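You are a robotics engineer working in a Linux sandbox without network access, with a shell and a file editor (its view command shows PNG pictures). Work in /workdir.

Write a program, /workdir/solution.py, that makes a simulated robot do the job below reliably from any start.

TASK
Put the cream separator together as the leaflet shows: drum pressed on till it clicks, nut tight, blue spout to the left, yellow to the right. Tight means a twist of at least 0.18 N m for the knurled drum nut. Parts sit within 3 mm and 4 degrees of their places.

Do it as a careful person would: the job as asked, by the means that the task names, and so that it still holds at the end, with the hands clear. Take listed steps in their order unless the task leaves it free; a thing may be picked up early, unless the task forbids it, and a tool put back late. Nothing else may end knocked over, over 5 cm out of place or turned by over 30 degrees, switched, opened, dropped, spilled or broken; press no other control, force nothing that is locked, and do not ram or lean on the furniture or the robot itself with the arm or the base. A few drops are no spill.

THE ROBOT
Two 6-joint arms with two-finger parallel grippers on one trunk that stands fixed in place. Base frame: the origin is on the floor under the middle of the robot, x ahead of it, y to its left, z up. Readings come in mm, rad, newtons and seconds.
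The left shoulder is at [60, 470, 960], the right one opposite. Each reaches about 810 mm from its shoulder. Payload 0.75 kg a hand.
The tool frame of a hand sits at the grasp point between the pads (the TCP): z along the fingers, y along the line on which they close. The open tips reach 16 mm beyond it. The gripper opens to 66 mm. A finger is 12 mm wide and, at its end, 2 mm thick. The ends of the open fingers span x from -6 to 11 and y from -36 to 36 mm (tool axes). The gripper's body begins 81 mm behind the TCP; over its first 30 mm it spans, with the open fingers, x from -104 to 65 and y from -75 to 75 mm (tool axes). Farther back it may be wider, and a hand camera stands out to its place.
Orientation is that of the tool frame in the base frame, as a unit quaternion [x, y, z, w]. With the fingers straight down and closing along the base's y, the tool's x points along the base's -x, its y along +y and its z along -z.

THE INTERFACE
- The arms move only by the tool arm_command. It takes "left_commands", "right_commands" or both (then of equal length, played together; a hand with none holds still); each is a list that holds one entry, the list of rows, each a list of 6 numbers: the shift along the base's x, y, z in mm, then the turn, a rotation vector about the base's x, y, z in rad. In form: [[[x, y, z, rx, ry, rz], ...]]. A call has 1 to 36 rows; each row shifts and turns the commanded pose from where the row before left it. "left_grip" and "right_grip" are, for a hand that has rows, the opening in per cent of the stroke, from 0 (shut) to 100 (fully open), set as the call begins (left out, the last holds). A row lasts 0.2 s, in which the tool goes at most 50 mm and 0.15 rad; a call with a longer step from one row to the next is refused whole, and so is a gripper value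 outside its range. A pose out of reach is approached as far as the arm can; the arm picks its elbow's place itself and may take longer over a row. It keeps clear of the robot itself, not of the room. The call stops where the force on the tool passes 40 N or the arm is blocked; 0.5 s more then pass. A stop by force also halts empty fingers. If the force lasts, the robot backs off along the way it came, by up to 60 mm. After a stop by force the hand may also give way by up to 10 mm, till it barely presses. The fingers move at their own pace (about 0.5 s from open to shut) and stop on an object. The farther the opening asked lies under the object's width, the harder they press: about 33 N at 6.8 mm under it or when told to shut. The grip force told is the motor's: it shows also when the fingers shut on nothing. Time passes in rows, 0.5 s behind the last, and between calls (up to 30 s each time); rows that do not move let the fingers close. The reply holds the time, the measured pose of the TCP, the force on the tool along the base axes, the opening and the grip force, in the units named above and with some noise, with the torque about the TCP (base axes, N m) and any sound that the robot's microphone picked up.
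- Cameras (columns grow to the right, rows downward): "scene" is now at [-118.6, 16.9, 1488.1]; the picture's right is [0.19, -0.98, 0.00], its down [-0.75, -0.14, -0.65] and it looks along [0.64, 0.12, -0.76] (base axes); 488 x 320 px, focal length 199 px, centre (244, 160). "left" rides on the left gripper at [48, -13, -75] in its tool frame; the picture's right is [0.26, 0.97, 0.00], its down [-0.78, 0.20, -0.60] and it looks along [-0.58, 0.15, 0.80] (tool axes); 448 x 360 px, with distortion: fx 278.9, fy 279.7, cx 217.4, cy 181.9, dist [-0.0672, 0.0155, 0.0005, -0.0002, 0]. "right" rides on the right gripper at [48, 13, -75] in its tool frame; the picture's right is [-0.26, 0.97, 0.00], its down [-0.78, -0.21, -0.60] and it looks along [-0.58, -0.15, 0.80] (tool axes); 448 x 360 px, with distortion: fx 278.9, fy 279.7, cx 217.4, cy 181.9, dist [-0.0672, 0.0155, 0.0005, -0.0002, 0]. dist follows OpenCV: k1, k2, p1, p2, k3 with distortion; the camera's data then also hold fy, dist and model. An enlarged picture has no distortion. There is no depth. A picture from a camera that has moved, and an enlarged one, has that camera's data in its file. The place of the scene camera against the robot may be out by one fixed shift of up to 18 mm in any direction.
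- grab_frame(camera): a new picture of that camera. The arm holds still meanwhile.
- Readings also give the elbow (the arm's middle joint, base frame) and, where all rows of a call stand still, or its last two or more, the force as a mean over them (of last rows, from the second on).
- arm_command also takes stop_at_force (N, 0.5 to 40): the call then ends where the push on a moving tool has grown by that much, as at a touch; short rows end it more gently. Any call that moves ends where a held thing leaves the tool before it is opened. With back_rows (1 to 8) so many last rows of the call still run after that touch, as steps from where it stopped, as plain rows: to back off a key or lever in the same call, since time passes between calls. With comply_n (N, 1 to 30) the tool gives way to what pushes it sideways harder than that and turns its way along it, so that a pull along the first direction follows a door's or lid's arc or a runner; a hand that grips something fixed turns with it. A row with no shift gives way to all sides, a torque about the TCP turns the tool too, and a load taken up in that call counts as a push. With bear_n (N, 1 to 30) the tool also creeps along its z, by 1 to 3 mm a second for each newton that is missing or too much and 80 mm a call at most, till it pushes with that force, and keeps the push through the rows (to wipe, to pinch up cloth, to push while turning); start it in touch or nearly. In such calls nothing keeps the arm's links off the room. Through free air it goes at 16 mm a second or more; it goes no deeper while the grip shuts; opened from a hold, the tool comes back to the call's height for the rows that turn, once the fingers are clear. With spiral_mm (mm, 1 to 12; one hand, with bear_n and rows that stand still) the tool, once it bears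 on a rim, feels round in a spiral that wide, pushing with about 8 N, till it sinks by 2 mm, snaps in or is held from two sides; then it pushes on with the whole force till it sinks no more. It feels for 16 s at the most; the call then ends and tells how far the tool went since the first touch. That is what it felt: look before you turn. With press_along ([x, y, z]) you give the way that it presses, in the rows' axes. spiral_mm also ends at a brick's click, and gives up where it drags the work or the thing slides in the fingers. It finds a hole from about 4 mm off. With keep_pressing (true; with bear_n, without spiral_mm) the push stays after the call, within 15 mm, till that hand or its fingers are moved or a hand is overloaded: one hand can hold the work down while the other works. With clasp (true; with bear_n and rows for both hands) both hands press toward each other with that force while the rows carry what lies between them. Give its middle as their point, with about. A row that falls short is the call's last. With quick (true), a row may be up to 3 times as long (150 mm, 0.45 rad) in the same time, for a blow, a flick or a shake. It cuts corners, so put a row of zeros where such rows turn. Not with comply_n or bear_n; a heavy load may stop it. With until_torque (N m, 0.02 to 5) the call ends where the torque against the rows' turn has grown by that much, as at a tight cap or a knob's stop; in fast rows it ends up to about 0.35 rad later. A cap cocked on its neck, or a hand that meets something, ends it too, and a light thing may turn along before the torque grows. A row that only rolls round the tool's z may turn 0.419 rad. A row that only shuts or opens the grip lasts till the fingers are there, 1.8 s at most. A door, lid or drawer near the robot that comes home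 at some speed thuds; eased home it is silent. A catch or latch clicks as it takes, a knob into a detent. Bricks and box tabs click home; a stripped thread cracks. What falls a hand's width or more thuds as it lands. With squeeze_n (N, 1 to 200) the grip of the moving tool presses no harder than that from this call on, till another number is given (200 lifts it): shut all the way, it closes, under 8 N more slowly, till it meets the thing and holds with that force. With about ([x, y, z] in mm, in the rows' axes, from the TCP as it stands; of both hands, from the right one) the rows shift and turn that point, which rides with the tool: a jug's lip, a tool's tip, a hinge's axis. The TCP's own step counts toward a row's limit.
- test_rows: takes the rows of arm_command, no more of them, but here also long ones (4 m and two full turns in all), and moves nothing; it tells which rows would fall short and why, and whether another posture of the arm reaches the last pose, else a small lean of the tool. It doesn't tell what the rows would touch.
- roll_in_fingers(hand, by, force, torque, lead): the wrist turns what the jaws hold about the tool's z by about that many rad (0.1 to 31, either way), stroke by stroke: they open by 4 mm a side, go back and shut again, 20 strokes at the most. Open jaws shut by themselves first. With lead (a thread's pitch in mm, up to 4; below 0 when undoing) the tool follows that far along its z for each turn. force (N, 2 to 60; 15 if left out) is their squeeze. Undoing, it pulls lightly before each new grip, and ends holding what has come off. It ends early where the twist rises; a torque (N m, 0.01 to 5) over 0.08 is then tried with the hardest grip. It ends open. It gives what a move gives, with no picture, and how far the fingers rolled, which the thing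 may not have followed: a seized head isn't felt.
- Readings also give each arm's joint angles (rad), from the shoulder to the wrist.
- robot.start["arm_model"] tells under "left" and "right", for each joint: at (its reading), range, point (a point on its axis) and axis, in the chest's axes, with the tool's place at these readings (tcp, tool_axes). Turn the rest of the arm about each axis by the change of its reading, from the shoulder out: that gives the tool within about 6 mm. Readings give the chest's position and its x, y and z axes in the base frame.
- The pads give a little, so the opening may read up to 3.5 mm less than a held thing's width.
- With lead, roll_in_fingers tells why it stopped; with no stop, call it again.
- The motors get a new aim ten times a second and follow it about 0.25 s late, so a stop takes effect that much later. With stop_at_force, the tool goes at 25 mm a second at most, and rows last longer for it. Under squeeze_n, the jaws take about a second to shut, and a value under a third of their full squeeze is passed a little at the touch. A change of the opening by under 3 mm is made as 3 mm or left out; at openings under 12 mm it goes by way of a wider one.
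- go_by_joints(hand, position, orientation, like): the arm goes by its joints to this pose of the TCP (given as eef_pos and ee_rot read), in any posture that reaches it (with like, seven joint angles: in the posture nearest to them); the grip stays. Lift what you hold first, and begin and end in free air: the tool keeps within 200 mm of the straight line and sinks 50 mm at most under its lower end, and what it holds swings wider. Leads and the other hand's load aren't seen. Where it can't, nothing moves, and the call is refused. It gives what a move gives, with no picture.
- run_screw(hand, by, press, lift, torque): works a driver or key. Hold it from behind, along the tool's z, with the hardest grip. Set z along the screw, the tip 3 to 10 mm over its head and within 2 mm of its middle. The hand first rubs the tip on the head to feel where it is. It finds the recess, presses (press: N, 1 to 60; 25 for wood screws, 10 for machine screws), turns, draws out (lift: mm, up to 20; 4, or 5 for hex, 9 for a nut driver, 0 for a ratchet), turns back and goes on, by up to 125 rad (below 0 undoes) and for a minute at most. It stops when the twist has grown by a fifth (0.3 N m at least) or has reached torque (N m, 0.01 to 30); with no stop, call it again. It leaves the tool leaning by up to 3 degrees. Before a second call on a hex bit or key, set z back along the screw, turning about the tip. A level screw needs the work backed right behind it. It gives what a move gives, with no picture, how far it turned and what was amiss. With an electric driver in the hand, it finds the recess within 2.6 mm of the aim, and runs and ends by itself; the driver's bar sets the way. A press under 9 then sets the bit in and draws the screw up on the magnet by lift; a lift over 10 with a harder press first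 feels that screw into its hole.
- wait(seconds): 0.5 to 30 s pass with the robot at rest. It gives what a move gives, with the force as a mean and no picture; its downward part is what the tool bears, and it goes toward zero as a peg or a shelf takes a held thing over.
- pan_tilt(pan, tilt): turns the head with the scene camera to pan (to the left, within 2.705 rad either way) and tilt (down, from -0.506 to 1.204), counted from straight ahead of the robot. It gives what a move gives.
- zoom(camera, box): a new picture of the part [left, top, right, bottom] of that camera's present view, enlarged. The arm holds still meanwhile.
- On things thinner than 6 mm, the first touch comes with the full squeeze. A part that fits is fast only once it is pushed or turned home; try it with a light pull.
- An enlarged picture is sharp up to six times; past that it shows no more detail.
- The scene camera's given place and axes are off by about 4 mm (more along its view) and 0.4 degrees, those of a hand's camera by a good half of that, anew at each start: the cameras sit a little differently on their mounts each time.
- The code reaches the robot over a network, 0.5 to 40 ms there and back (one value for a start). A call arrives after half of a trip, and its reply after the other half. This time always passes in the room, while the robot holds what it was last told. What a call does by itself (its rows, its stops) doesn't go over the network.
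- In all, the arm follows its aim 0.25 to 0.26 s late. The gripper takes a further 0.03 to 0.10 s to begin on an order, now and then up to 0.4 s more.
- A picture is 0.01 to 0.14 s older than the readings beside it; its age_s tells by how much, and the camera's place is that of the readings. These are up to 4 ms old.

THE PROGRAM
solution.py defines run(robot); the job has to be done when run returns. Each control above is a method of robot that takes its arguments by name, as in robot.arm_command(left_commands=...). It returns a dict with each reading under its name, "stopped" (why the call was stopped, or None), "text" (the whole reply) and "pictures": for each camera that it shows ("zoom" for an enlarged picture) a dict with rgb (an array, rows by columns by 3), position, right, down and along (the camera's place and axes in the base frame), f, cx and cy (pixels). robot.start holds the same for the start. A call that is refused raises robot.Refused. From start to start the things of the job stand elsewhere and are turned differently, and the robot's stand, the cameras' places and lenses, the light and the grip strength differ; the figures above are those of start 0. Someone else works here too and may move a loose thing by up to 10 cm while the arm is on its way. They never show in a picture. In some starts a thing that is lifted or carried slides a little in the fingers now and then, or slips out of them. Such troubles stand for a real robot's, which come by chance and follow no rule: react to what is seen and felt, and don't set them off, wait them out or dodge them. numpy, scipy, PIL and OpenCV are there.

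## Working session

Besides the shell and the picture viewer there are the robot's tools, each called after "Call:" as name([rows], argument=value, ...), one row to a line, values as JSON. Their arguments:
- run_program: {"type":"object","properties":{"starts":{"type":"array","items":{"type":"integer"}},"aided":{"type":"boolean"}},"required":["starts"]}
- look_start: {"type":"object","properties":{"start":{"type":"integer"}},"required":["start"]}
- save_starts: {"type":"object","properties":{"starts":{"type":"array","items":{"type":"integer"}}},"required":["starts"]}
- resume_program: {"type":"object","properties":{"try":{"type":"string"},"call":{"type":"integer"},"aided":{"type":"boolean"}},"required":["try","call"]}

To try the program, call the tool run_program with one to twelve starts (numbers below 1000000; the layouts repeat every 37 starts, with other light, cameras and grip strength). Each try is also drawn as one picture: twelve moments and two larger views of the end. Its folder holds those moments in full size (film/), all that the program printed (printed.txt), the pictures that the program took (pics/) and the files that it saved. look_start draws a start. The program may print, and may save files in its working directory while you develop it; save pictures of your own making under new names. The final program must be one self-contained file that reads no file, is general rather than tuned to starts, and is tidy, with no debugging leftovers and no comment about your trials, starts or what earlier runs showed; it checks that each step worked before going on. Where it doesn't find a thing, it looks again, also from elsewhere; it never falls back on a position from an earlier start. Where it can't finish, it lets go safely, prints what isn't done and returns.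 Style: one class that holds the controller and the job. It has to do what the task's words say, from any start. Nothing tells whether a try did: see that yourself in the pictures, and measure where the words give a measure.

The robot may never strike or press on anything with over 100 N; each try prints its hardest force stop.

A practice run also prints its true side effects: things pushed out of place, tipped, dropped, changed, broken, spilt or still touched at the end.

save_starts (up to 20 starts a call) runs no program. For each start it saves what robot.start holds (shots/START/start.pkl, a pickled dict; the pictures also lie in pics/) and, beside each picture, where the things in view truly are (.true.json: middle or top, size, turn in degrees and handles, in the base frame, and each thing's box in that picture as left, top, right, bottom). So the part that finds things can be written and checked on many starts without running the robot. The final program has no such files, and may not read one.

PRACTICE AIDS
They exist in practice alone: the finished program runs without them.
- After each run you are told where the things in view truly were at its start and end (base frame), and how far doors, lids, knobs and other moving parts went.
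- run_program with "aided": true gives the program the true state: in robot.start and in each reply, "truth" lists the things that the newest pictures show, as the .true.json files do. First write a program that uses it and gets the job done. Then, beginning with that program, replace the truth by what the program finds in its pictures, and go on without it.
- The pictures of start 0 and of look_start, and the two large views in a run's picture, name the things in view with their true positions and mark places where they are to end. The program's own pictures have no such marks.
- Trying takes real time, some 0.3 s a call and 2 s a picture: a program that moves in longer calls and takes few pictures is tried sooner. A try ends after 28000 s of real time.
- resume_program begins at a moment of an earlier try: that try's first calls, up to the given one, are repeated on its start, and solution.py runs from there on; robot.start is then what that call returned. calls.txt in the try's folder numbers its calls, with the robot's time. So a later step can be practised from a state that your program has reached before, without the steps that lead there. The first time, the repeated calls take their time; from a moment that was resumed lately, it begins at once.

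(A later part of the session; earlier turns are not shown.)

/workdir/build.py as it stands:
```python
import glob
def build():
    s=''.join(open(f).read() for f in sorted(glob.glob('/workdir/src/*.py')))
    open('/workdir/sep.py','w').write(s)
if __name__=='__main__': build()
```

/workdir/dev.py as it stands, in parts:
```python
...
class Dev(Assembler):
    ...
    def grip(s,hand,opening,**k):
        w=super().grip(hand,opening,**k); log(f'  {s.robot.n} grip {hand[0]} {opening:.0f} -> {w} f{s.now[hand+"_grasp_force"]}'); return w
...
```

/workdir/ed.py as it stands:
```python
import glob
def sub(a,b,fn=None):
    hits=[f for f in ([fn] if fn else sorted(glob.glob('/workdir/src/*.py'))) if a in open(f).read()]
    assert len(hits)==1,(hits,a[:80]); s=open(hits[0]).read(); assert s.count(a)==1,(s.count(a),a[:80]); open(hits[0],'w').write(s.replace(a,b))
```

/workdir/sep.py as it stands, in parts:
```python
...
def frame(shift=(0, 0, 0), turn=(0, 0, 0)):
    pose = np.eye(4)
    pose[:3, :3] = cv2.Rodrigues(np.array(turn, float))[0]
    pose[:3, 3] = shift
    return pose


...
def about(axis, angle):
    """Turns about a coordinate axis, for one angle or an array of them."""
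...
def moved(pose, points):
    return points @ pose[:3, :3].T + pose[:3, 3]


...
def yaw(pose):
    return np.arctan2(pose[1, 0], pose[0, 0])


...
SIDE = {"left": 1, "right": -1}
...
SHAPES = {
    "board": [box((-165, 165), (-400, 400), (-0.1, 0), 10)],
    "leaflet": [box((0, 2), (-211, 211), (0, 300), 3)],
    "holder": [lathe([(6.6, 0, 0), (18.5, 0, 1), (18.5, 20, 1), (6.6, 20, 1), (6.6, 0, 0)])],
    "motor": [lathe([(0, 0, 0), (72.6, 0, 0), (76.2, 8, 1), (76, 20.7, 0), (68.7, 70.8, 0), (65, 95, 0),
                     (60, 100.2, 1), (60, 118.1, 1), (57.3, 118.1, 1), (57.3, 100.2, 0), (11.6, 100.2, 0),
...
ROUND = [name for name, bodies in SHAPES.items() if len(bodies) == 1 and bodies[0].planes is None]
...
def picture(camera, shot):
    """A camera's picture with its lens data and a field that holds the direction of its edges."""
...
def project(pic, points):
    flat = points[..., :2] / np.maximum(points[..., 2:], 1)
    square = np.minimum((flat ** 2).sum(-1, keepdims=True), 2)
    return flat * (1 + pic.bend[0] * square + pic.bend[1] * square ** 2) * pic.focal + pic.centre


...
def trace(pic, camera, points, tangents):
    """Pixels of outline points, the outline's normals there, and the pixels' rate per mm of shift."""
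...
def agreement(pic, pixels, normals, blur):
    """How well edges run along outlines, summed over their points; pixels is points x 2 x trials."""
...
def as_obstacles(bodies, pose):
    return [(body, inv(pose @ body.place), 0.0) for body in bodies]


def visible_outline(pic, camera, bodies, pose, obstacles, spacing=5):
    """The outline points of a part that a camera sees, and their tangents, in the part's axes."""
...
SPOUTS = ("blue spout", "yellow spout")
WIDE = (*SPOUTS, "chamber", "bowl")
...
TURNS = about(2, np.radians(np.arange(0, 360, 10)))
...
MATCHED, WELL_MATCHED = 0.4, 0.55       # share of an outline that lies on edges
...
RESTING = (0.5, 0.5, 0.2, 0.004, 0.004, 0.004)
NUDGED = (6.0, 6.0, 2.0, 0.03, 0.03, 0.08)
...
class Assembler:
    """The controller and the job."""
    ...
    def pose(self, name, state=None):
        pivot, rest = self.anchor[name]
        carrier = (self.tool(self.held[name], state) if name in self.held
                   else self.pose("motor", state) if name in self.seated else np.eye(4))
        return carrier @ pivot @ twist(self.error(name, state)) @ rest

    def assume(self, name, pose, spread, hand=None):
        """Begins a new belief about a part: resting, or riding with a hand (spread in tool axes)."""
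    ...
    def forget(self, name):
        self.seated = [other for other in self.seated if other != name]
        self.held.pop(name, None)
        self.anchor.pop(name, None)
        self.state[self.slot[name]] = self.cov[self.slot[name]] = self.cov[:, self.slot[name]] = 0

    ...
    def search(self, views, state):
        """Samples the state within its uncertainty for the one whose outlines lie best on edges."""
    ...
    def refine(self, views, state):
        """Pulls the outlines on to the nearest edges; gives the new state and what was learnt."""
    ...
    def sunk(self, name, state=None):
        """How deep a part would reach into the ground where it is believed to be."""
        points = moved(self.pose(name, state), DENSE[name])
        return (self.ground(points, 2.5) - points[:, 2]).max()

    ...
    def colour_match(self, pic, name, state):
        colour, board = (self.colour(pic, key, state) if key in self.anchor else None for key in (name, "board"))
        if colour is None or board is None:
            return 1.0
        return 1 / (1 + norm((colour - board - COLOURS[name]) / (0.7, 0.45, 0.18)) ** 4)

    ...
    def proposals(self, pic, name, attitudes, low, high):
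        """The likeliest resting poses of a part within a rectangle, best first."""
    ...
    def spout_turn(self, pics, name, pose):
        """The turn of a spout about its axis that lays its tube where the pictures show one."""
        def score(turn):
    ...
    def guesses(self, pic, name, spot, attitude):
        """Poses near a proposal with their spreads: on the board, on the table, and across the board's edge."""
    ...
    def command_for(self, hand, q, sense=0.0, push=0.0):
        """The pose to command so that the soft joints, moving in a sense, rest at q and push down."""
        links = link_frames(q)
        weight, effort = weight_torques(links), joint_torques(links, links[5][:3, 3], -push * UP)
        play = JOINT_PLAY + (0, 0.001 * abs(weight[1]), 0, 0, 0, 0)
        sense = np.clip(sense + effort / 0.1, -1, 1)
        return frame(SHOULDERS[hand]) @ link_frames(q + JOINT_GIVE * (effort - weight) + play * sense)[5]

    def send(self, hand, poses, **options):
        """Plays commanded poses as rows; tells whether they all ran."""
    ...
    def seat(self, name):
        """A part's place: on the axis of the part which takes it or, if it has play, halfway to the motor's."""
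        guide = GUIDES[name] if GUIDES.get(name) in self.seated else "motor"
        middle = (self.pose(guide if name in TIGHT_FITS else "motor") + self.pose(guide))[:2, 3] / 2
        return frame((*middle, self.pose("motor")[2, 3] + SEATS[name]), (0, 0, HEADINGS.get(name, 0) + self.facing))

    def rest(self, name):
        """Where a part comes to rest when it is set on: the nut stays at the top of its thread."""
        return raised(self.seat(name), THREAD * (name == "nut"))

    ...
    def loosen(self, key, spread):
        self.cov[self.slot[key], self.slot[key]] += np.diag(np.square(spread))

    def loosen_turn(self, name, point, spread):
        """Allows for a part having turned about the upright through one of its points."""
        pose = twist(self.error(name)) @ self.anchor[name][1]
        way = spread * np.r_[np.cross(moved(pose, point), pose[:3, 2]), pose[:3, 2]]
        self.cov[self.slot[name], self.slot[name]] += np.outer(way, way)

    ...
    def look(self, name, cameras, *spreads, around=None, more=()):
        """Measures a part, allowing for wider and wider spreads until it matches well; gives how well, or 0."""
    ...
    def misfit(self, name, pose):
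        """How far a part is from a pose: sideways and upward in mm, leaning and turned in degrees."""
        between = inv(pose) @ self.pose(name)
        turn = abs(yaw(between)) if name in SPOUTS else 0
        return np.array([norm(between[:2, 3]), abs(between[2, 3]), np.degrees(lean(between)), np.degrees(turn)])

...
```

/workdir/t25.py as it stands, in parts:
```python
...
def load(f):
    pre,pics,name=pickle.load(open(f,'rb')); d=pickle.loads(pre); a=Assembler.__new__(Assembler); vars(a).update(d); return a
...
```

View /workdir/v/a.png

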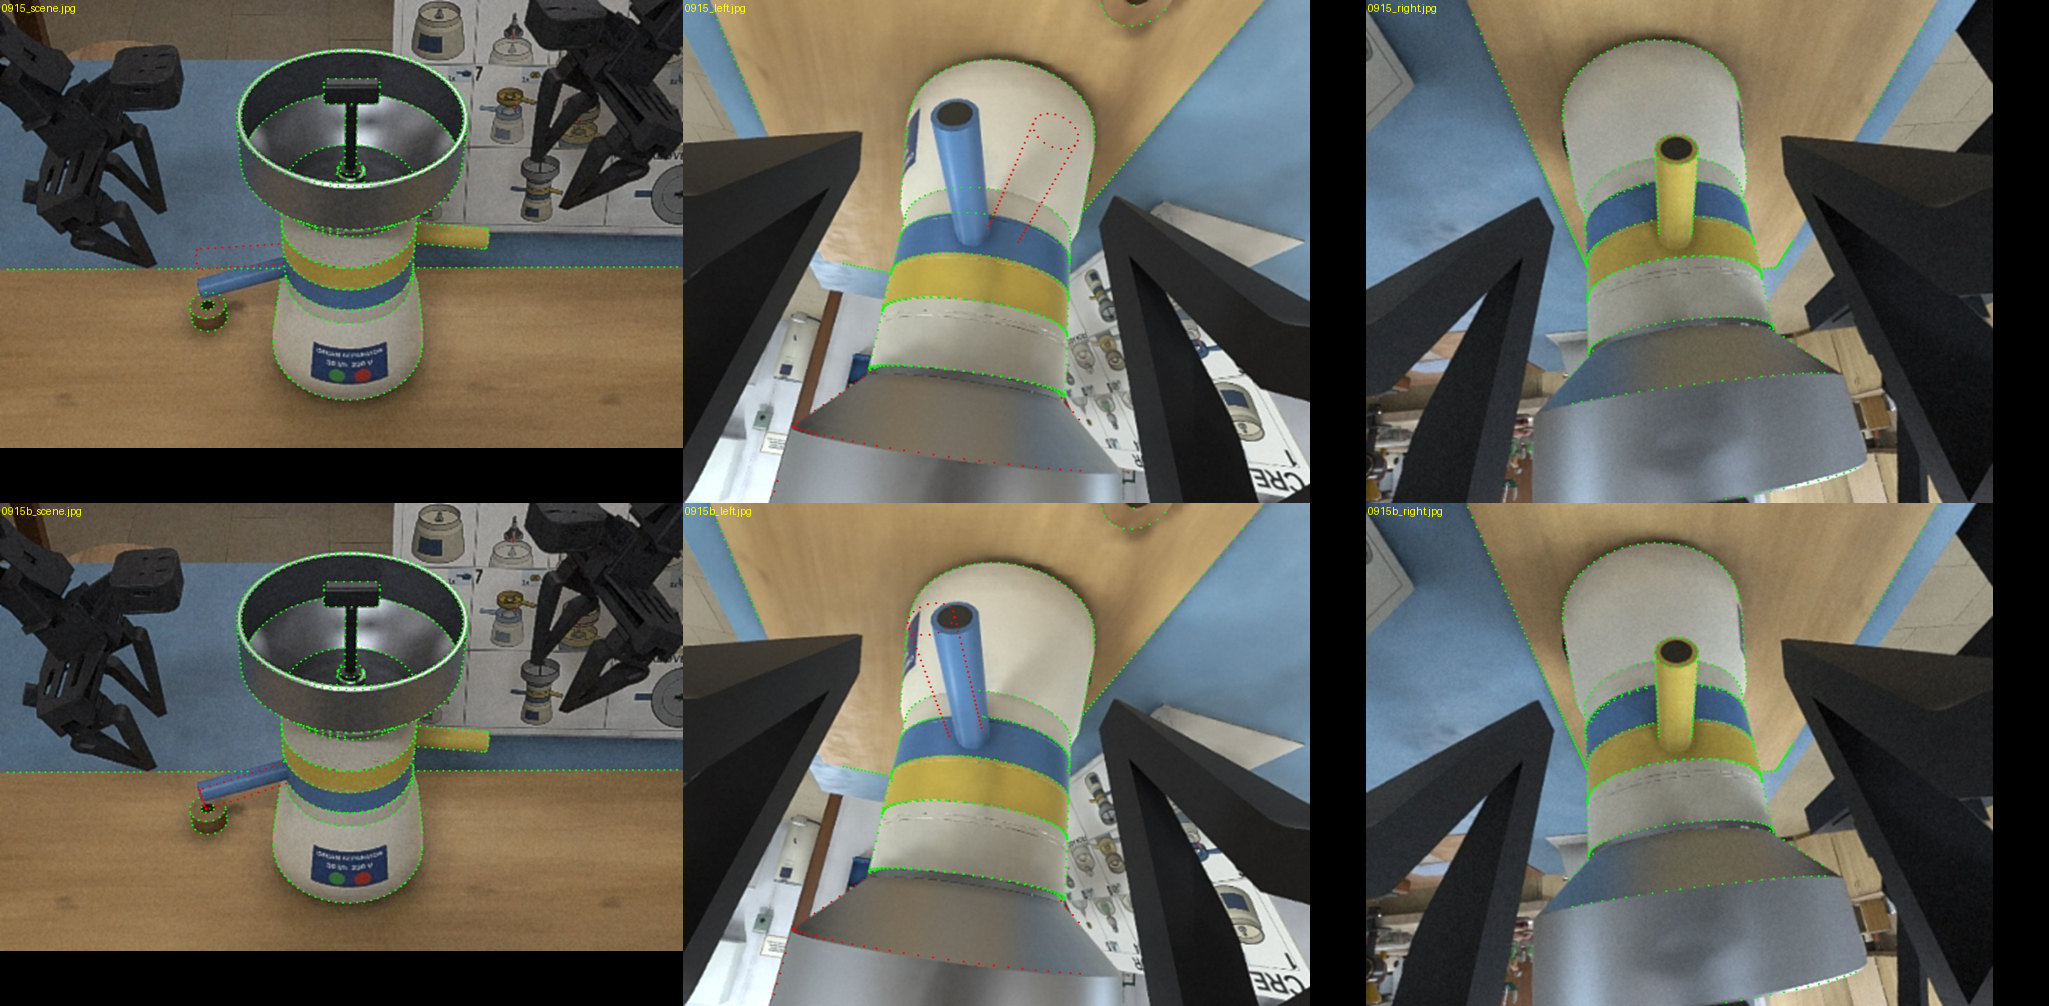

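```bash
cd /workdir && for d in runs/04[134]_start*; do awk '/CHECKPOINT right/{f=1} f&&/match (blue|yellow) spout/{printf "%s ", $5}' $d/log.txt; echo " $d"; done; for s in 96 105 108 120 84 90; do grep STROKE runs/044_start$s/log.txt | head -4 | cut -c1-100; echo; done; grep -h "PLAN float" runs/04[34]_start*/log.txt | cut -c1-70
```

```text
q0.77/0.88 q0.83/0.79  runs/041_start50
q0.86/0.87 q0.79/0.70  runs/041_start52
q0.73/0.88 q0.82/0.72  runs/041_start55
q0.79/0.89 q0.83/0.70  runs/041_start60
q0.83/0.84 q0.80/0.84  runs/041_start63
q0.80/0.72 q0.83/0.80  runs/041_start64
q0.67/0.14 q0.73/0.78 q0.72/0.12 q0.79/0.66 q0.83 q0.83 q0.89 q0.59/0.87 q0.82/0.81 q0.80/0.81 q0.81/0.74 q0.88/0.81 q0.83/0.71  runs/041_start65
 runs/041_start66
 runs/041_start67
q0.80/0.74 q0.79/0.65  runs/041_start69
q0.82/0.81 q0.85/0.71  runs/043_start102
q0.87/0.87 q0.83/0.73  runs/043_start103
q0.78/0.65 q0.81/0.75 q0.75/0.78 q0.80/0.71  runs/043_start104
q0.85/0.87 q0.85/0.72  runs/043_start70
q0.86/0.76 q0.83/0.72  runs/043_start72
q0.83/0.76 q0.80/0.80  runs/043_start73
q0.81/0.82 q0.81/0.76  runs/043_start75
q0.75/0.90 q0.83/0.81  runs/043_start77
q0.82/0.78 q0.86/0.76  runs/043_start79
 runs/043_start83
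q0.74/0.88 q0.84/0.75  runs/043_start94
q0.86/0.83 q0.79/0.85 q0.77/0.72 q0.77/0.80 q0.78/0.71 q0.80/0.77 q0.72/0.73 q0.75/0.80  runs/043_start95
q0.88/0.79 q0.82/0.76  runs/044_start105
q0.83/0.72 q0.85/0.83  runs/044_start108
q0.74/0.86 q0.78/0.67  runs/044_start120
q0.83/0.87 q0.82/0.77 q0.78/0.87 q0.80/0.86  runs/044_start84
 runs/044_start86
q0.78/0.09 q0.80/0.14 q0.84/0.78  runs/044_start88
q0.85/0.81 q0.86/0.84  runs/044_start90
q0.80/0.75 q0.80/0.29 q0.80/0.82  runs/044_start91
q0.86/0.73 q0.78/0.77  runs/044_start93
q0.76/0.74 q0.77/0.80  runs/044_start96
q0.79/0.75 q0.82/0.80  runs/044_start98
 runs/044_start99
STROKE ((0, 15), 8, 0) 0.05 h173.2 rel 119 z936 motor [515.0, 26.0] -90 helper [ 2  0 19] [  4.8 -40
STROKE ((0, 15), 8, 0) 0.02 h173.1 rel 59 z936 motor [515.0, 26.0] -90 helper [ 0 -1 19] [  4.8 -39.
STROKE ((0, 15), 8, 0) 0.02 h172.8 rel 358 z936 motor [515.0, 26.0] -90 helper [ 0 -1 19] [  4.8 -39
STROKE ((0, 15), 8, 0) 0.07 h172.5 rel 298 z935 motor [515.0, 26.0] -90 helper [ 0 -1 19] [  4.7 -40

STROKE ((0, 16), 8, 0) 0.07 h173.0 rel 285 z936 motor [515.0, -26.0] -90 helper [ 0  1 20] [  5.9  4
STROKE ((0, 16), 8, 0) 0.11 h172.7 rel 197 z936 motor [515.0, -26.0] -90 helper [ 0  1 20] [  6.   3
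STROKE ((0, 16), 8, 0) 0.06 h172.3 rel 106 z935 motor [515.0, -26.0] -90 helper [ 0  1 20] [  6.   3
STROKE ((0, 16), 8, 0) 0.05 h171.8 rel 27 z935 motor [515.0, -26.0] -90 helper [-1  2 20] [  6.1  39

STROKE ((0, 20), 8, 0) 0.08 h172.9 rel 343 z936 motor [515.0, -75.0] -90 helper [-2  4 22] [  0.4  4
STROKE ((0, 20), 8, 0) 0.09 h172.4 rel 242 z936 motor [515.0, -75.0] -90 helper [-1  4 22] [  0.6  4
STROKE ((0, 20), 8, 0) 0.05 h171.9 rel 151 z935 motor [515.0, -75.0] -90 helper [-1  3 21] [  0.7  4
STROKE ((0, 20), 8, 0) 0.02 h171.5 rel 62 z935 motor [515.0, -76.0] -90 helper [-1  2 21] [  0.7  41

STROKE ((0, 19), 8, 0) 0.09 h173.2 rel 148 z936 motor [515.0, -25.0] -90 helper [-3  4 20] [  6.5  4
STROKE ((0, 19), 8, 0) 0.1 h172.9 rel 59 z936 motor [515.0, -25.0] -90 helper [-2  3 20] [  6.7  40.
STROKE ((0, 19), 8, 0) 0.09 h172.5 rel 330 z935 motor [516.0, -25.0] -90 helper [-2  3 20] [  6.8  4
STROKE ((0, 19), 8, 0) 0.11 h172.2 rel 251 z935 motor [516.0, -26.0] -90 helper [ 0  2 20] [  7.   3

STROKE ((0, 15), 8, 0) 0.08 h172.9 rel 166 z936 motor [515.0, -26.0] -90 helper [-1  3 20] [  5.1  4
STROKE ((0, 15), 8, 0) 0.07 h172.6 rel 105 z936 motor [515.0, -26.0] -90 helper [-2  3 20] [  4.8  4
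STROKE ((0, 15), 8, 0) 0.06 h172.3 rel 18 z936 motor [515.0, -26.0] -90 helper [ 4 -1 22] [  4.8  40
STROKE ((0, 15), 8, 0) 0.09 h171.8 rel 318 z935 motor [515.0, -26.0] -90 helper [ 1  1 21] [  4.9  4

STROKE ((0, 15), 8, 0) 0.11 h173.3 rel 232 z936 motor [565.0, 75.0] -90 helper [ 2  2 18] [-10.  -39
STROKE ((0, 15), 8, 0) 0.03 h172.9 rel 155 z936 motor [565.0, 75.0] -90 helper [ 0  1 17] [-10.  -39
STROKE ((0, 15), 8, 0) 0.04 h172.6 rel 94 z936 motor [565.0, 75.0] -90 helper [ 0  0 19] [-10.1 -39.
STROKE ((0, 15), 8, 0) 0.05 h172.2 rel 35 z935 motor [565.0, 75.0] -90 helper [ 0  0 18] [ -9.9 -40.

PLAN float left w43 tilt 0->0 final False cost 8.8 0.3s
PLAN float right w43 tilt 38->38 final True cost 5.7 0.1s
PLAN float left w43 tilt 45->45 final True cost 6.6 0.1s
PLAN float left w43 tilt 0->0 final False cost 8.3 0.3s
PLAN float right w43 tilt 22->23 final True cost 0.5 0.1s
PLAN float right w8 tilt 16->15 final True cost 6.2 0.1s
PLAN float right w43 tilt 15->15 final True cost 0.1 0.0s
PLAN float left w43 tilt 53->52 final True cost 10.5 0.1s
PLAN float right w43 tilt 30->30 final True cost 0.5 0.0s
PLAN float right w43 tilt 30->30 final True cost 0.9 0.1s
PLAN float left w43 tilt 52->52 final True cost 7.5 0.1s
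PLAN float left w43 tilt 38->38 final True cost 7.0 0.1s
PLAN float left w43 tilt 53->52 final True cost 9.7 0.1s
PLAN float left w43 tilt 53->52 final True cost 7.7 0.1s
PLAN float left w43 tilt 0->0 final False cost 8.5 0.2s
PLAN float right w43 tilt 22->23 final True cost 0.9 0.0s
PLAN float left w43 tilt 53->52 final True cost 8.7 0.1s
PLAN float right w43 tilt 45->45 final True cost 3.5 0.1s
PLAN float left w43 tilt 12->30 final True cost 8.5 0.1s
PLAN float left w43 tilt 1->15 final False cost 9.5 0.7s
PLAN float right w43 tilt 37->38 final True cost 1.2 0.1s
PLAN float left w43 tilt 16->0 final False cost 14.0 2.3s
PLAN float right w43 tilt 23->23 final True cost 5.2 0.5s
PLAN float left w43 tilt 2->15 final False cost 9.5 0.6s
PLAN float right w43 tilt 30->30 final True cost 0.5 0.1s
PLAN float left w43 tilt 37->38 final True cost 3.9 0.1s
PLAN float right w43 tilt 30->30 final True cost 0.4 0.1s
PLAN float left w43 tilt 45->45 final True cost 2.5 0.1s
PLAN float None
PLAN float left w43 tilt 37->38 final True cost 6.8 0.1s
PLAN float left w43 tilt 30->30 final True cost 1.4 0.1s
PLAN float left w43 tilt 38->38 final True cost 2.4 0.1s
PLAN float left w43 tilt 22->23 final True cost 0.2 0.1s
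PLAN float left w43 tilt 30->30 final True cost 1.4 0.1s
PLAN float left w43 tilt 38->38 final True cost 2.7 0.1s
PLAN float left w43 tilt 30->30 final True cost 0.5 0.1s
PLAN float left w43 tilt 30->30 final True cost 1.5 0.1s
```

```bash
cd /workdir && grep -n -E "TRANSFER|PLAN|^TRU|^EST|INSPECT" runs/041_start65/log.txt | sed -n '12,80p' | cut -c1-200; grep -n -E "match" runs/041_start65/log.txt | awk '/match (yellow|chamber|float|bowl)/' | cut -c1-170 | head -50
```

```text
161:TRANSFER nut True [0.26 0.34 0.49 0.  ]
162:TRUE nut [ -0.  -0. 173.] yaw 23.0 tilt 0 foot [173. 185.] motor [564.0, -75.0, 820.0] -90.0
495:TRUE nut [ -0.  -0. 162.] yaw 17.0 tilt 0 foot [162. 174.] motor [565.0, -75.0, 820.0] -90.0
496:PLAN stopper left w44 tilt 45->45 final False cost 15.3 1.7s
497:PLAN blue spout right w3 tilt 0->0 final False cost 9.1 0.7s
520:TRANSFER blue spout True 
521:TRUE blue spout [  10.8 -329.5   -0. ] yaw 61.0 tilt 0 foot [ 0. 32.] motor [565.0, -75.0, 820.0] -90.0
522:PLAN blue spout right w3 tilt 30->30 final True cost 1.0 0.0s
550:TRANSFER blue spout True [0.28 0.07 0.15 0.39]
551:TRUE blue spout [  1.   -0.3 112. ] yaw 180.0 tilt 0 foot [112. 144.] motor [565.0, -75.0, 820.0] -90.0
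552:PLAN yellow spout right w50 tilt 30->30 final True cost 1.7 0.1s
587:TRANSFER yellow spout True [0.37 0.22 0.15 0.28]
588:TRUE yellow spout [ -0.   1. 138.] yaw 0.0 tilt 0 foot [138. 170.] motor [565.0, -75.0, 820.0] -90.0
589:PLAN chamber right w3 tilt 30->30 final True cost 0.5 0.1s
619:TRANSFER chamber True [0.43 0.27 0.25 0.  ]
620:TRUE chamber [ -0.    0.  163.9] yaw -33.0 tilt 0 foot [164. 206.] motor [565.0, -75.0, 820.0] -90.0
621:PLAN float left w43 tilt 0->0 final False cost 8.6 0.3s
642:TRANSFER float True 
643:TRUE float [-165.   151.    -0.5] yaw -43.0 tilt 0 foot [ 0. 23.] motor [565.0, -75.0, 820.0] -90.0
644:PLAN float right w43 tilt 30->30 final True cost 0.6 0.1s
673:TRANSFER float True [0.39 0.19 0.23 0.  ]
674:TRUE float [ -0.    1.  179.5] yaw -62.0 tilt 0 foot [180. 203.] motor [565.0, -75.0, 820.0] -90.0
675:PLAN bowl left w4 tilt 0->0 final False cost 8.7 0.4s
701:TRANSFER bowl True 
702:TRUE bowl [-166.  121.    0.] yaw -101.0 tilt 0 foot [ 0. 84.] motor [565.0, -75.0, 820.0] -90.0
703:PLAN bowl right w4 tilt 30->30 final True cost 0.7 0.1s
735:TRANSFER bowl True [0.1  0.09 0.04 0.  ]
736:TRUE bowl [  0.   0. 200.] yaw -142.0 tilt 0 foot [200. 284.] motor [565.0, -75.0, 820.0] -90.0
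737:PLAN stopper left w44 tilt 40->40 final False cost 15.1 2.0s
763:TRANSFER stopper True 
764:TRUE stopper [-191.   -27.    -0.1] yaw -141.0 tilt 0 foot [  0. 104.] motor [565.0, -75.0, 820.0] -90.0
765:PLAN stopper right w44 tilt 55->55 final True cost 2.6 0.3s
854:TRANSFER stopper True [0.89 0.3  1.8  0.  ]
855:TRUE stopper [  2.   -5.  207.9] yaw -91.0 tilt 1 foot [208. 313.] motor [565.0, -75.0, 820.0] -90.0
856:PLAN stopper right w44 tilt 58->60 final True cost 2.2 0.4s
912:TRANSFER stopper True [0.2  0.16 0.5  0.  ]
913:TRUE stopper [ -1.    1.  207.9] yaw -90.0 tilt 1 foot [208. 313.] motor [565.0, -75.0, 820.0] -90.0
926:INSPECT ['blue spout', 'yellow spout']
927:EST blu[ 0.6 -1. ]163.8 yel[-0.3 -1.9]-15.5 cha[-0.5 -0.5] flo[-0.4  0.8] bow[-1.1  1. ] sto[-1.5  0.7]90.0
928:TRU blu[12. -2.]163/886 yel[-9.  0.]-15/912 cha[0. 0.]-51/943 flo[-2.  0.]-85/949 bow[-1.  1.]-161/1000 sto[-1.  1.]-90/1018 motor [565.0, -75.0] -90.0
929:PLAN blue spout left w19 tilt 41->41 final True cost 2.6 0.1s
955:TRANSFER blue spout True [0.24 0.27 0.44 0.25]
956:TRUE blue spout [  0.    0.7 112. ] yaw 180.0 tilt 0 foot [112. 144.] motor [565.0, -75.0, 820.0] -90.0
966:INSPECT ['bowl', 'stopper']
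967:EST blu[-0.2 -0.1]179.6 yel[-0.9 -0.7]0.8 cha[-1.5  0.5] flo[-1.6  1.9] bow[-2.4  1.9] sto[-2.2  1.6]105.9
968:TRU blu[0. 1.]180/886 yel[0. 0.]1/912 cha[-1.  1.]-35/943 flo[-3.  1.]-68/949 bow[-2.  2.]-145/1000 sto[-2.  2.]-74/1018 motor [565.0, -75.0] -90.0
969:PLAN bowl right w4 tilt 37->38 final True cost 0.7 0.1s
994:TRANSFER bowl True [1.51 0.6  0.04 0.  ]
995:TRUE bowl [  0.   2. 200.] yaw -144.0 tilt 0 foot [200. 284.] motor [565.0, -75.0, 820.0] -90.0
1004:INSPECT []
1005:EST blu[-0.2 -0.1]179.6 yel[-0.3 -0.3]0.7 cha[-0.3  1.1] flo[0.  1.9] bow[-0.8  1.4] sto[-0.5  1.1]106.5
1006:TRU blu[0. 1.]180/886 yel[1. 0.]1/912 cha[0. 1.]-35/943 flo[-1.  1.]-68/949 bow[0. 2.]-144/1000 sto[0. 2.]-74/1018 motor [565.0, -75.0] -90.0
557: 0633 match yellow spout q0.77 R:yel77/302,yel36/15 (-126.1 -321.0 0.1 tilt 0.1 0.2 yaw 179.8) err[-2.  -0.9  0. ] tt0
559: 0635 match yellow spout q0.71 R:yel71/323,yel78/9 (-126.1 -320.9 0.1 tilt 0.1 -0.0 yaw -179.9) err[-2.2 -1.   0.2] tt0
561: 0637 match yellow spout q0.72 R:yel72/338 (-126.1 -321.0 0.1 tilt 0.2 0.0 yaw -179.9) err[-2.1 -1.   0.2] tt0
566: 0642 match yellow spout q0.78 R:yel78/286 (-126.5 -320.3 12.6 tilt 0.4 -0.0 yaw -180.0) err[-1.4 -1.4 -0.3] tt0
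571: 0651 match yellow spout q0.70/0.13 S:yel81/169,yel6/25 L:yel72/242 R:blu27,yel53/284 S:yel85/140,yel21/20 L:yel70/217 (1.3 0.4 183.7 tilt -0.9 -1.1 yaw 0.1) err[2.1 
572: 0651b match yellow spout q0.59/0.25 S:yel83/165,yel30/26 L:yel31/255 R:blu24,yel63/280 S:yel89/133,yel19/20 L:yel51/226 (1.6 0.3 184.2 tilt -1.6 -1.1 yaw -6.0) err[-
573: 0651bb match yellow spout q0.71/0.92 S:yel79/172,yel91/27 L:yel70/230 R:blu21,yel61/279 S:yel86/140,yel94/22 L:yel68/208 (1.3 0.2 183.9 tilt -1.0 -0.9 yaw -4.1) err[
575: 0657 match yellow spout q0.71/0.94 S:yel81/179,yel94/26 L:yel69/239 R:blu37,yel63/285 S:yel84/145,yel95/22 L:yel66/215 (-0.3 -1.0 185.3 tilt -0.3 -0.1 yaw -0.1) err[
577: 0663 match yellow spout q0.70/0.82 S:yel75/179,yel87/25 L:dru32,yel67/275 R:cov31,yel64/264 S:yel76/145,yel75/20 L:dru29,yel74/220 (0.4 -0.6 149.5 tilt 0.2 0.2 yaw -
579: 0669 match yellow spout q0.75/0.92 S:yel82/141,yel91/25 L:dru22,yel74/244 R:cov36,yel66/212 S:yel82/113,yel93/20 L:dru31,yel78/193 (1.1 -0.0 137.7 tilt -0.1 0.2 yaw 
586: 0680 match yellow spout q0.78/0.91 S:yel85/263,yel88/40 L:dru12,yel74/387,yel98/17 R:dru47,yel69/243,yel89/11 S:yel87/213,yel92/32 L:dru32,yel77/299,yel87/11 (-0.2 0
594: 0691 match chamber q0.64 R:cha64/194 (-177.8 170.0 0.1 tilt 0.2 -0.0) err[-1.7 -0.   0.2] tt0
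596: 0693 match chamber q0.57 R:cha57/174 (-177.5 169.9 0.1 tilt 0.1 -0.1) err[-1.4 -0.1  0.2] tt0
598: 0695 match chamber q0.66 R:cha66/137 (-177.5 170.0 0.1 tilt 0.1 -0.1) err[-1.4 -0.   0.2] tt0
605: 0702 match chamber q0.57 R:cha57/146 (-176.2 173.6 8.3 tilt 0.4 0.6) err[-1.  -0.2 -0.5] tt1
609: 0710 match chamber q0.76 S:cha82/304 L:cha68/377 R:cha59/140 S:cha87/236 L:cha81/188 (-0.1 1.4 185.4 tilt 0.0 -0.5) err[-0.1 -0.8 -0.5] tt1
612: 0717 match chamber q0.68 S:cha72/302 L:cha65/393 R:yel40,cha24/137 S:cha82/235 L:cha78/249 (-0.2 -0.0 174.7 tilt 0.0 -0.0) err[-0.2 -0.  -0.2] tt0
614: 0723 match chamber q0.75 S:cha83/300 L:cha65/417 R:cha60/140 S:cha86/228 L:cha78/288 (0.5 0.1 164.0 tilt -0.1 -0.0) err[ 0.5 -0.9  0.1] tt0
618: 0731 match chamber q0.77 S:cha86/338 L:cha66/429 R:cha67/197 S:cha90/258 L:cha76/291 (-0.1 -0.3 163.7 tilt -0.2 0.2) err[-0.2 -0.3 -0.1] tt0
626: 0742 match float q0.98 L:flo98/299 (-199.4 345.0 -0.1 tilt 0.0 0.0) err[-1.4  1.   0.5] tt0
628: 0744 match float q0.95 L:flo95/305 (-199.5 345.0 -0.1 tilt 0.0 0.1) err[-1.5  1.1  0.5] tt0
630: 0746 match float q0.91 L:flo91/310 (-199.7 345.1 -0.1 tilt 0.0 0.1) err[-1.7  1.2  0.4] tt0
634: 0750 match float q0.83 L:flo83/231 (-199.7 345.1 14.5 tilt 0.2 0.2) err[-0.6  1.1  0. ] tt0
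636: 0753 match float q0.76 S:flo28/42 L:flo85/225 (-164.7 150.3 16.3 tilt -0.2 0.0) err[-1.7  1.4 -1.1] tt0
638: 0756 match float q0.80 S:flo38/41 L:flo88/227 (-167.4 152.2 -1.1 tilt 0.5 -0.5) err[-2.3  1.1 -1.6] tt1
641: 0760 match float q0.81 S:flo32/83 L:flo95/299 (-167.2 151.9 -1.7 tilt 0.2 -0.0) err[-2.2  0.9 -1.1] tt0
649: 0771 match float q0.93 R:flo93/296 (-165.4 151.0 0.2 tilt 0.1 0.1) err[-0.4 -0.   0.8] tt0
651: 0773 match float q0.95 R:flo95/301 (-165.5 150.8 0.2 tilt 0.1 0.1) err[-0.5 -0.2  0.8] tt0
653: 0775 match float q0.94 R:flo94/303 (-165.6 150.9 0.2 tilt 0.1 0.1) err[-0.5 -0.1  0.8] tt0
659: 0781 match float q0.91 R:flo91/225 (-166.6 149.2 10.2 tilt 0.4 0.5) err[-0.5  0.3  0.7] tt0
664: 0790 match float q0.79 S:flo68/39 L:flo88/113 R:flo80/205 S:flo60/25 L:flo70/48 (0.8 -0.3 199.1 tilt -0.0 -0.1) err[-0.2 -0.4  0.6] tt0
666: 0796 match float q0.82 S:flo72/37 L:flo78/88 R:flo89/212 S:flo78/25 L:flo64/38 (-0.4 -0.3 189.2 tilt 0.1 0.1) err[-0.4 -0.2 -0.3] tt0
668: 0802 match float q0.89 S:flo87/17 L:flo81/61 R:flo94/184 S:flo84/11 L:flo81/28 (-0.4 0.0 180.3 tilt 0.0 0.0) err[-0.4 -1.  -0.2] tt0
672: 0810 match float q0.89 S:flo90/57 L:flo90/154 R:flo90/262 S:flo86/39 L:flo81/70 (-0.2 0.2 180.2 tilt 0.2 0.2) err[-0.2 -0.8  0.7] tt0
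680: 0821 match bowl q0.80 L:bow80/200 (14.4 298.4 0.4 tilt -0.1 -0.1) err[-1.6  0.3  0.4] tt0
682: 0823 match bowl q0.81 L:bow81/180 (14.3 298.5 0.3 tilt -0.2 -0.0) err[-1.9  0.5  0.3] tt0
684: 0825 match bowl q0.82 L:bow82/168 (14.1 298.5 0.4 tilt -0.3 -0.1) err[-2.1  0.4  0.4] tt0
688: 0829 match bowl q0.85 L:bow85/109 (14.1 294.5 3.2 tilt 1.2 0.0) err[-2.  -0.5  0.2] tt2
690: 0832 match bowl q0.50 S:bow85/84 L:bow23/108 (-167.6 119.8 12.6 tilt 1.0 -1.2) err[-2.9 -0.1  3.6] tt2
691: 0832b match bowl q0.88 S:bow87/86 L:bow88/114 (-166.3 120.4 9.6 tilt 1.3 -1.4) err[-1.4  0.3  0.5] tt2
695: 0837 match bowl q0.87 S:bow90/87 L:bow85/114 (-167.0 121.8 11.7 tilt 0.5 -0.3) err[-1.6 -0.5  0.7] tt1
697: 0840 match bowl q0.87 S:bow90/86 L:bow85/113 (-166.9 120.7 1.5 tilt 0.3 -0.2) err[-1.8 -0.4  0.5] tt1
700: 0844 match bowl q0.86 S:bow84/143 L:bow87/204 (-167.0 120.8 0.2 tilt -0.3 -0.0) err[-1.2 -0.2  0.2] tt0
708: 0855 match bowl q0.83 R:bow83/111 (-166.5 120.1 -0.8 tilt -0.2 0.0) err[-0.7 -0.9 -0.8] tt0
710: 0857 match bowl q0.80 R:bow80/108 (-166.3 120.3 -1.0 tilt -0.2 -0.0) err[-0.5 -0.7 -1. ] tt0
712: 0859 match bowl q0.75 R:hol41,bow75/116 (-166.3 120.1 -0.9 tilt -0.1 0.1) err[-0.3 -0.8 -0.9] tt0
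715: 0862 match bowl q0.77 R:bow77/90 (-163.4 118.5 1.5 tilt 0.3 1.4) err[-0.1 -0.4 -0.5] tt1
722: 0873 match bowl q0.75 S:bow80/340 L:bow66/193 R:bow74/90 S:bow82/253 L:bow68/181 (-1.2 1.0 208.9 tilt 0.3 0.5) err[ 0.  -0.7 -0.1] tt1
726: 0881 match bowl q0.75 S:bow78/340 L:bow67/191 R:bow77/89 S:bow81/254 L:bow69/180 (-0.6 0.3 208.9 tilt 0.1 0.1) err[ 0.5 -0.6 -0.1] tt0
728: 0887 match bowl q0.71 S:bow75/321 L:bow59/153 R:bow66/91 S:bow80/249 L:bow64/145 (1.4 0.1 200.2 tilt -0.2 -0.3) err[ 0.3 -0.2 -0.8] tt1
```

```bash
cd /workdir && cat > e45.py <<'EOF'
from ed import sub
# 1. centre the command before a grip
sub('''    def grip(self, hand, opening, **options):
        self.opening[hand] = opening
        self.send(hand, [self.aim[hand]] * 3,''','''    def grip(self, hand, opening, **options):
        """Sets the fingers, after taking the pull off the joints so that these don't slip meanwhile."""
        self.send(hand, [self.command_for(hand, self.q[hand] + self.trim[hand])])
        self.send(hand, [self.aim[hand]] * 3,''')
# 4. tube search
sub('''        def score(turn):
            trial, total, count = pose @ turn, 0.0, 10
            for pic, camera in zip(pics, cameras):
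                points, tangents = visible_outline(pic, camera, SHAPES[name][1:], trial,
                                                   as_obstacles(SHAPES[name], trial), 3)
                pixels, normals, _ = trace(pic, camera, moved(trial, points), tangents @ trial[:3, :3].T)
                total, count = total + agreement(pic, pixels[..., None], normals, 2.5)[0], count + len(points)
            return total / count

        cameras = [self.camera(pic) for pic in pics]
        return max(about(2, np.radians(np.arange(0, 360, 2))), key=score)
''','''        def scores(trials):
            middle, total, count = trials[len(trials) // 2], 0.0, 10
            for pic, camera in zip(pics, cameras):
                points, tangents = visible_outline(pic, camera, SHAPES[name][1:], middle,
                                                   as_obstacles(SHAPES[name], middle), 3)
                normals = trace(pic, camera, moved(middle, points), tangents @ middle[:3, :3].T)[1]
                pixels = np.stack([project(pic, moved(trial, points)) for trial in inv(camera) @ trials], -1)
                total, count = total + agreement(pic, pixels, normals, 2.5), count + len(points)
            return total / count

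        cameras, turns = [self.camera(pic) for pic in pics], about(2, np.radians(np.arange(900) * 0.4))
        return turns[np.argmax([scores(trials) for trials in (pose @ turns).reshape(-1, 9, 4, 4)])]
''')
EOF
PYTHONPATH=. python e45.py && grep -n "self.opening" src/*.py dev.py
```

```text
src/e_state.py:27:        self.opening = {hand: self.now[hand + "_gripper_width"] for hand in SIDE}
```

```bash
cd /workdir && cat > e46.py <<'EOF'
from ed import sub
sub('''        self.opening = {hand: self.now[hand + "_gripper_width"] for hand in SIDE}
''','')
sub('''    def look(self, name, cameras, *spreads, around=None, more=()):
        """Measures a part, allowing for wider and wider spreads until it matches well; gives how well, or 0."""
''','''    def look(self, name, cameras, *spreads, around=None, more=(), with_tube=False):
        """Measures a part, allowing for wider and wider spreads until it matches well; gives how well, or 0."""
''')
sub('''            if best and name in SPOUTS and best.qualities[-1] < MATCHED < best.qualities[0]:
                self.anchor[name] = best.anchor[0], best.anchor[1] @ self.spout_turn(pics, name, self.pose(name))
            self.state, self.cov = state, cov.copy()
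            self.loosen(name, spread)
            self.loosen_turn(name, np.zeros(3), 0.1 if best and name not in ROUND else 0.0)
''','''            spin = 0.1 if best and name not in ROUND else 0.0
            if best and name in SPOUTS and best.qualities[-1] < MATCHED < best.qualities[0]:
                self.anchor[name] = best.anchor[0], best.anchor[1] @ self.spout_turn(pics, name, self.pose(name))
                spread, spin = spreads[0] if best.qualities[0] > WELL_MATCHED else spread, 0.02
            self.state, self.cov = state, cov.copy()
            self.loosen(name, spread)
            self.loosen_turn(name, np.zeros(3), spin)
''')
sub('''        return best.qualities[0] if best.qualities[0] > MATCHED else 0.0
''','''        quality = min(best.qualities) if with_tube and name in SPOUTS else best.qualities[0]
        return quality if quality > MATCHED else 0.0
''')
sub('''        seen = {name: self.look(name, ["scene", *SIDE], RESTING, NUDGED, more=more) for name in (*WIDE, "stopper")}
''','''        seen = {name: self.look(name, ["scene", *SIDE], RESTING, NUDGED, NUDGED, more=more, with_tube=True)
                for name in (*WIDE, "stopper")}
''')
sub('''                                          len(sway))) * 1.2
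        while True:''','''                                          len(sway))) * 1.2
        trials[0] = 0
        while True:''')
EOF
PYTHONPATH=. python e46.py && python build.py && cat > t39.py <<'EOF'
from t25 import *
def loadov(f):
    pre,pics,name=pickle.load(open(f,'rb')); d=pickle.loads(pre); a=Assembler.__new__(Assembler); vars(a).update(d)
    P=[]
    for p in pics:
        g=p['given']; sh=dict(position=g[:3,3],right=g[:3,0],down=g[:3,1],along=g[:3,2],rgb=p['rgb'],f=p['focal'][0],fy=p['focal'][1],cx=p['centre'][0]+.5,cy=p['centre'][1]+.5,dist=list(p['bend'])); P.append(picture(p['camera'],sh))
    return a,P,name
if __name__=='__main__':
  for f,n in(('runs/044_start88/ov/0915.pkl',None),('runs/044_start88/ov/0644.pkl','blue spout'),('runs/044_start88/ov/0676.pkl','blue spout')):
    a,P,name=loadov(f); name=n or name; t=time.time()
    q=a.look(name,[],RESTING,NUDGED,NUDGED,more=P,with_tube=True); print(name,q,np.degrees(yaw(a.pose(name))),a.misfit(name,a.rest(name)),time.time()-t)
EOF
OMP_NUM_THREADS=1 python t39.py
```

```text
blue spout 0.7496716060040118 -164.1783816408221 [ 1.02  0.22  0.08 15.82] 1.8596889972686768
blue spout 0.8685148302637995 -164.51777557625104 [ 0.38  0.15  0.18 15.48] 1.557859182357788
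blue spout 0.8272233153158971 -164.18452157837882 [ 0.73  0.07  0.27 15.82] 1.5590519905090332
```

```bash
cd /workdir && cat > e47.py <<'EOF'
from ed import sub
sub('''    def find(self, name, pics, ways, low, high):
        """Searches a rectangle for a part in groups of attitudes; the first picture proposes, all judge."""
        self.forget(name)
        best, most = None, 0.0
        for spot, attitude in [entry for way in ways for entry in self.proposals(pics[0], name, way, low, high)]:
            for pose, spread in self.guesses(pics[0], name, spot, attitude):
                self.assume(name, pose, spread)
                views = self.views(pics, [name], self.state)
                if views:
                    state = self.search(views, self.state)
                    views = self.views(pics, [name], state)
                if views:
                    state, _ = self.refine(views, state)
                    count = sum(len(view.points) for view in views)
                    quality = (sum(view.quality * len(view.points) for view in views) / count
                               * self.colour_match(pics[0], name, state))
                    evidence = (quality - 0.35) * np.sqrt(count)
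                    if quality > 0.45 and evidence > max(most, 1.0) and self.sunk(name, state) < 6.5:
                        best, most = (self.pose(name, state), spread), evidence
                self.forget(name)
''','''    def askew(self, name):
        """Poses, with their spreads, in which a part may have come to lie across its seat."""
        middle = frame(SHAPES[name][0].centre)
        leans = [np.eye(4)] + [turn @ about(0, tilt) @ inv(turn) for tilt in ASKEW for turn in TURNS[::4]]
        return [(self.rest(name) @ middle @ attitude @ inv(middle), UNSTEADY) for attitude in leans]

    def find(self, name, pics, ways, low, high, more=()):
        """Searches a rectangle for a part in groups of attitudes; the first picture proposes, all judge."""
        self.forget(name)
        best, most = None, 0.0
        for pose, spread in [*more, *(guess for way in ways for entry in self.proposals(pics[0], name, way, low, high)
                                      for guess in self.guesses(pics[0], name, *entry))]:
            self.assume(name, pose, spread)
            views = self.views(pics, [name], self.state)
            if views:
                state = self.search(views, self.state)
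                views = self.views(pics, [name], state)
            if views:
                state, _ = self.refine(views, state)
                count = sum(len(view.points) for view in views)
                quality = (sum(view.quality * len(view.points) for view in views) / count
                           * self.colour_match(pics[0], name, state))
                evidence = (quality - 0.35) * np.sqrt(count)
                if quality > 0.45 and evidence > max(most, 1.1) and self.sunk(name, state) < 6.5:
                    best, most = (self.pose(name, state), spread), evidence
            self.forget(name)
''')
sub('''            return [(pose, (5, 5, 4, 0.15, 0.15, 0.1))]''','''            return [(pose, UNSTEADY)]''')
sub('''DROPPED = (10.0''','''UNSTEADY = (5.0, 5.0, 4.0, 0.15, 0.15, 0.1)
DROPPED = (10.0''')
sub('''DIRECT = 11.0''','''ASKEW = (0.35, 0.7)                     # and when it has caught on its seat
DIRECT = 11.0''')
sub('''        ways = [TURNS[:1]]
        if name == "stopper":''','''        ways, more = [TURNS[:1]], []
        if name == "stopper":''')
sub('''TIPPED.get(name, []))]
        return self.find(name, pics, ways, middle - (215, 530), middle + (310, 530))''','''TIPPED.get(name, []))]
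            more = self.askew(name)
        return self.find(name, pics, ways, middle - (215, 530), middle + (310, 530), more)''')
EOF
PYTHONPATH=. python e47.py && python build.py && grep -n -E "^ 03[0-9][0-9]|^ 3[0-9][0-9]|STROKE|TRUE nut|!3" runs/044_start99/log.txt | cut -c1-200 | head -40; sed -n 300,345p runs/044_start99/calls.txt | cut -c1-110; grep -h " find " runs/04[134]*/log.txt | awk '$4>0{print $3,$4}' | sort -k2 -n | head -12;  grep -h " find " runs/04[134]*/log.txt | awk '$4=="spout"&&$5>0{print $3,$5}' | sort -k2 -n | head -3
```

```text
178:TRUE nut [  0.   0. 173.] yaw -90.0 tilt 0 foot [173. 185.] motor [514.0, -124.0, 820.0] -90.0
205:STROKE ((0, 14), 8, 0) None h172.6 rel 0 z937 motor [514.0, -124.0] -90 helper [ 1  0 20] [-11.3  37.5 130.9]
232:STROKE ((0, 15), 8, 0) 0.11 h173.1 rel 290 z934 motor [514.0, -124.0] -90 helper [-1  2 20] [-11.4  38.2 131.6]
234: 0307 match nut q0.08 R:boa9,bow42,dru22,nut8/116 (0.6 -0.0 173.1 tilt 0.6 0.3) err[-5.4 -2.   3.1] tt42
235: 0310 match nut q0.10 S:sto16,dru47,nut15/46 L:nut7/100 R:boa9,bow41,dru27,nut10/116 (0.6 -0.0 173.1 tilt 0.5 0.3) err[-5.4 -2.   3.1] tt42
236:STROKE ((0, 15), 8, 0) None h173.1 rel 289 z934 motor [514.0, -124.0] -90 helper [-1  2 21] [-11.3  38.8 131.5]
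241: 0321 match nut q0.20 S:nut20/55 (0.6 -0.0 173.1 tilt 0.5 0.3) err[-5.4 -2.   3.1] tt42
243: 0323 match motor q0.48 L:mot48/157,nut9 (0.0 0.0 0.0 tilt 0.0 0.0) err[0.  0.  0.2] tt0
249: 0329 match nut q0.08 R:mot46,dru43,nut8/124 (0.6 -0.0 173.1 tilt 0.5 0.3) err[-5.4 -2.   3. ] tt42
250: 0332 match nut q0.10 S:sto12,nut18/55 L:nut8/100 R:mot36,bow46,nut9/125 (0.6 -0.0 173.1 tilt 0.5 0.3) err[-5.4 -2.   3.1] tt42
254: 0342 match nut q0.20 S:nut20/55 (0.6 -0.0 173.1 tilt 0.6 0.3) err[-5.3 -2.   3.1] tt42
256: 0344 match motor q0.50 L:mot50/160,nut10 (0.0 0.0 0.0 tilt 0.0 0.0) err[0.  0.  0.2] tt0
262: 0350 match nut q0.10 R:mot46,bow49,dru0,nut10/121 (0.6 -0.0 173.1 tilt 0.6 0.3) err[-5.3 -2.   3.1] tt42
263: 0353 match nut q0.09 S:sto8,nut13/55 L:nut6/102 R:mot21,bow31,dru28,cov31,nut10/124 (0.6 -0.0 173.1 tilt 0.6 0.3) err[-5.3 -2.   3. ] tt42
267: 0363 match nut q0.17 S:nut17/55 (0.6 -0.0 173.1 tilt 0.6 0.3) err[-5.3 -2.   3.1] tt42
269: 0365 match motor q0.48 L:mot48/166,nut4 (0.0 0.0 0.0 tilt 0.0 0.0) err[0.  0.  0.2] tt0
276: 0372 match nut q0.08 R:mot48,nut8/122 (0.6 -0.0 173.1 tilt 0.6 0.3) err[-5.3 -2.   3.1] tt42
277: 0375 match nut q0.10 S:sto16,nut9/55 L:nut9/102 R:mot25,bow38,dru34,nut12/124 (0.6 -0.0 173.1 tilt 0.6 0.3) err[-5.3 -2.   3.1] tt42
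281: 0385 match nut q0.15 S:nut15/55 (0.6 -0.0 173.1 tilt 0.6 0.3) err[-5.3 -2.   3.1] tt42
283: 0387 match motor q0.51 L:mot51/160,nut7 (0.0 0.0 0.0 tilt 0.0 0.0) err[0.  0.  0.2] tt0
289: 0393 match nut q0.12 R:mot46,dru12,nut12/124 (0.6 -0.0 173.1 tilt 0.6 0.3) err[-5.3 -3.   3.1] tt42
290: 0396 match nut q0.12 S:sto19,nut12/55 L:nut12/104 R:mot46,dru33,nut13/124 (0.6 -0.0 173.1 tilt 0.6 0.3) err[-5.3 -3.   3.1] tt42
300 339.7 s arm_command
301 340.6 s arm_command
302 341.6 s arm_command
303 344.3 s arm_command
304 347.9 s arm_command
305 349.2 s arm_command
306 352.8 s arm_command
307 352.8 s grab_frame
308 352.9 s zoom
309 352.9 s zoom
310 353.0 s grab_frame
311 355.5 s arm_command
312 357.3 s arm_command
313 364.0 s arm_command
314 369.0 s arm_command
315 369.0 s zoom
316 369.1 s zoom
317 369.1 s zoom
318 369.1 s zoom
319 369.2 s zoom
320 369.2 s zoom
321 369.4 s zoom
322 376.2 s arm_command
323 376.2 s grab_frame
324 377.7 s arm_command
325 378.6 s arm_command
326 380.1 s arm_command
327 381.1 s arm_command
328 386.1 s arm_command
329 386.1 s zoom
330 386.2 s zoom
331 386.3 s zoom
332 386.3 s zoom
333 388.4 s arm_command
334 395.1 s arm_command
335 399.8 s arm_command
336 399.8 s zoom
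337 399.8 s zoom
338 399.9 s zoom
339 399.9 s zoom
340 399.9 s zoom
341 400.0 s zoom
342 400.2 s zoom
343 407.0 s arm_command
344 407.0 s grab_frame
345 408.5 s arm_command
blue spout
blue spout
blue spout
blue spout
blue spout
blue spout
blue spout
blue spout
blue spout
blue spout
blue spout
blue spout
blue 7.8
blue 8.1
yellow 8.1
```

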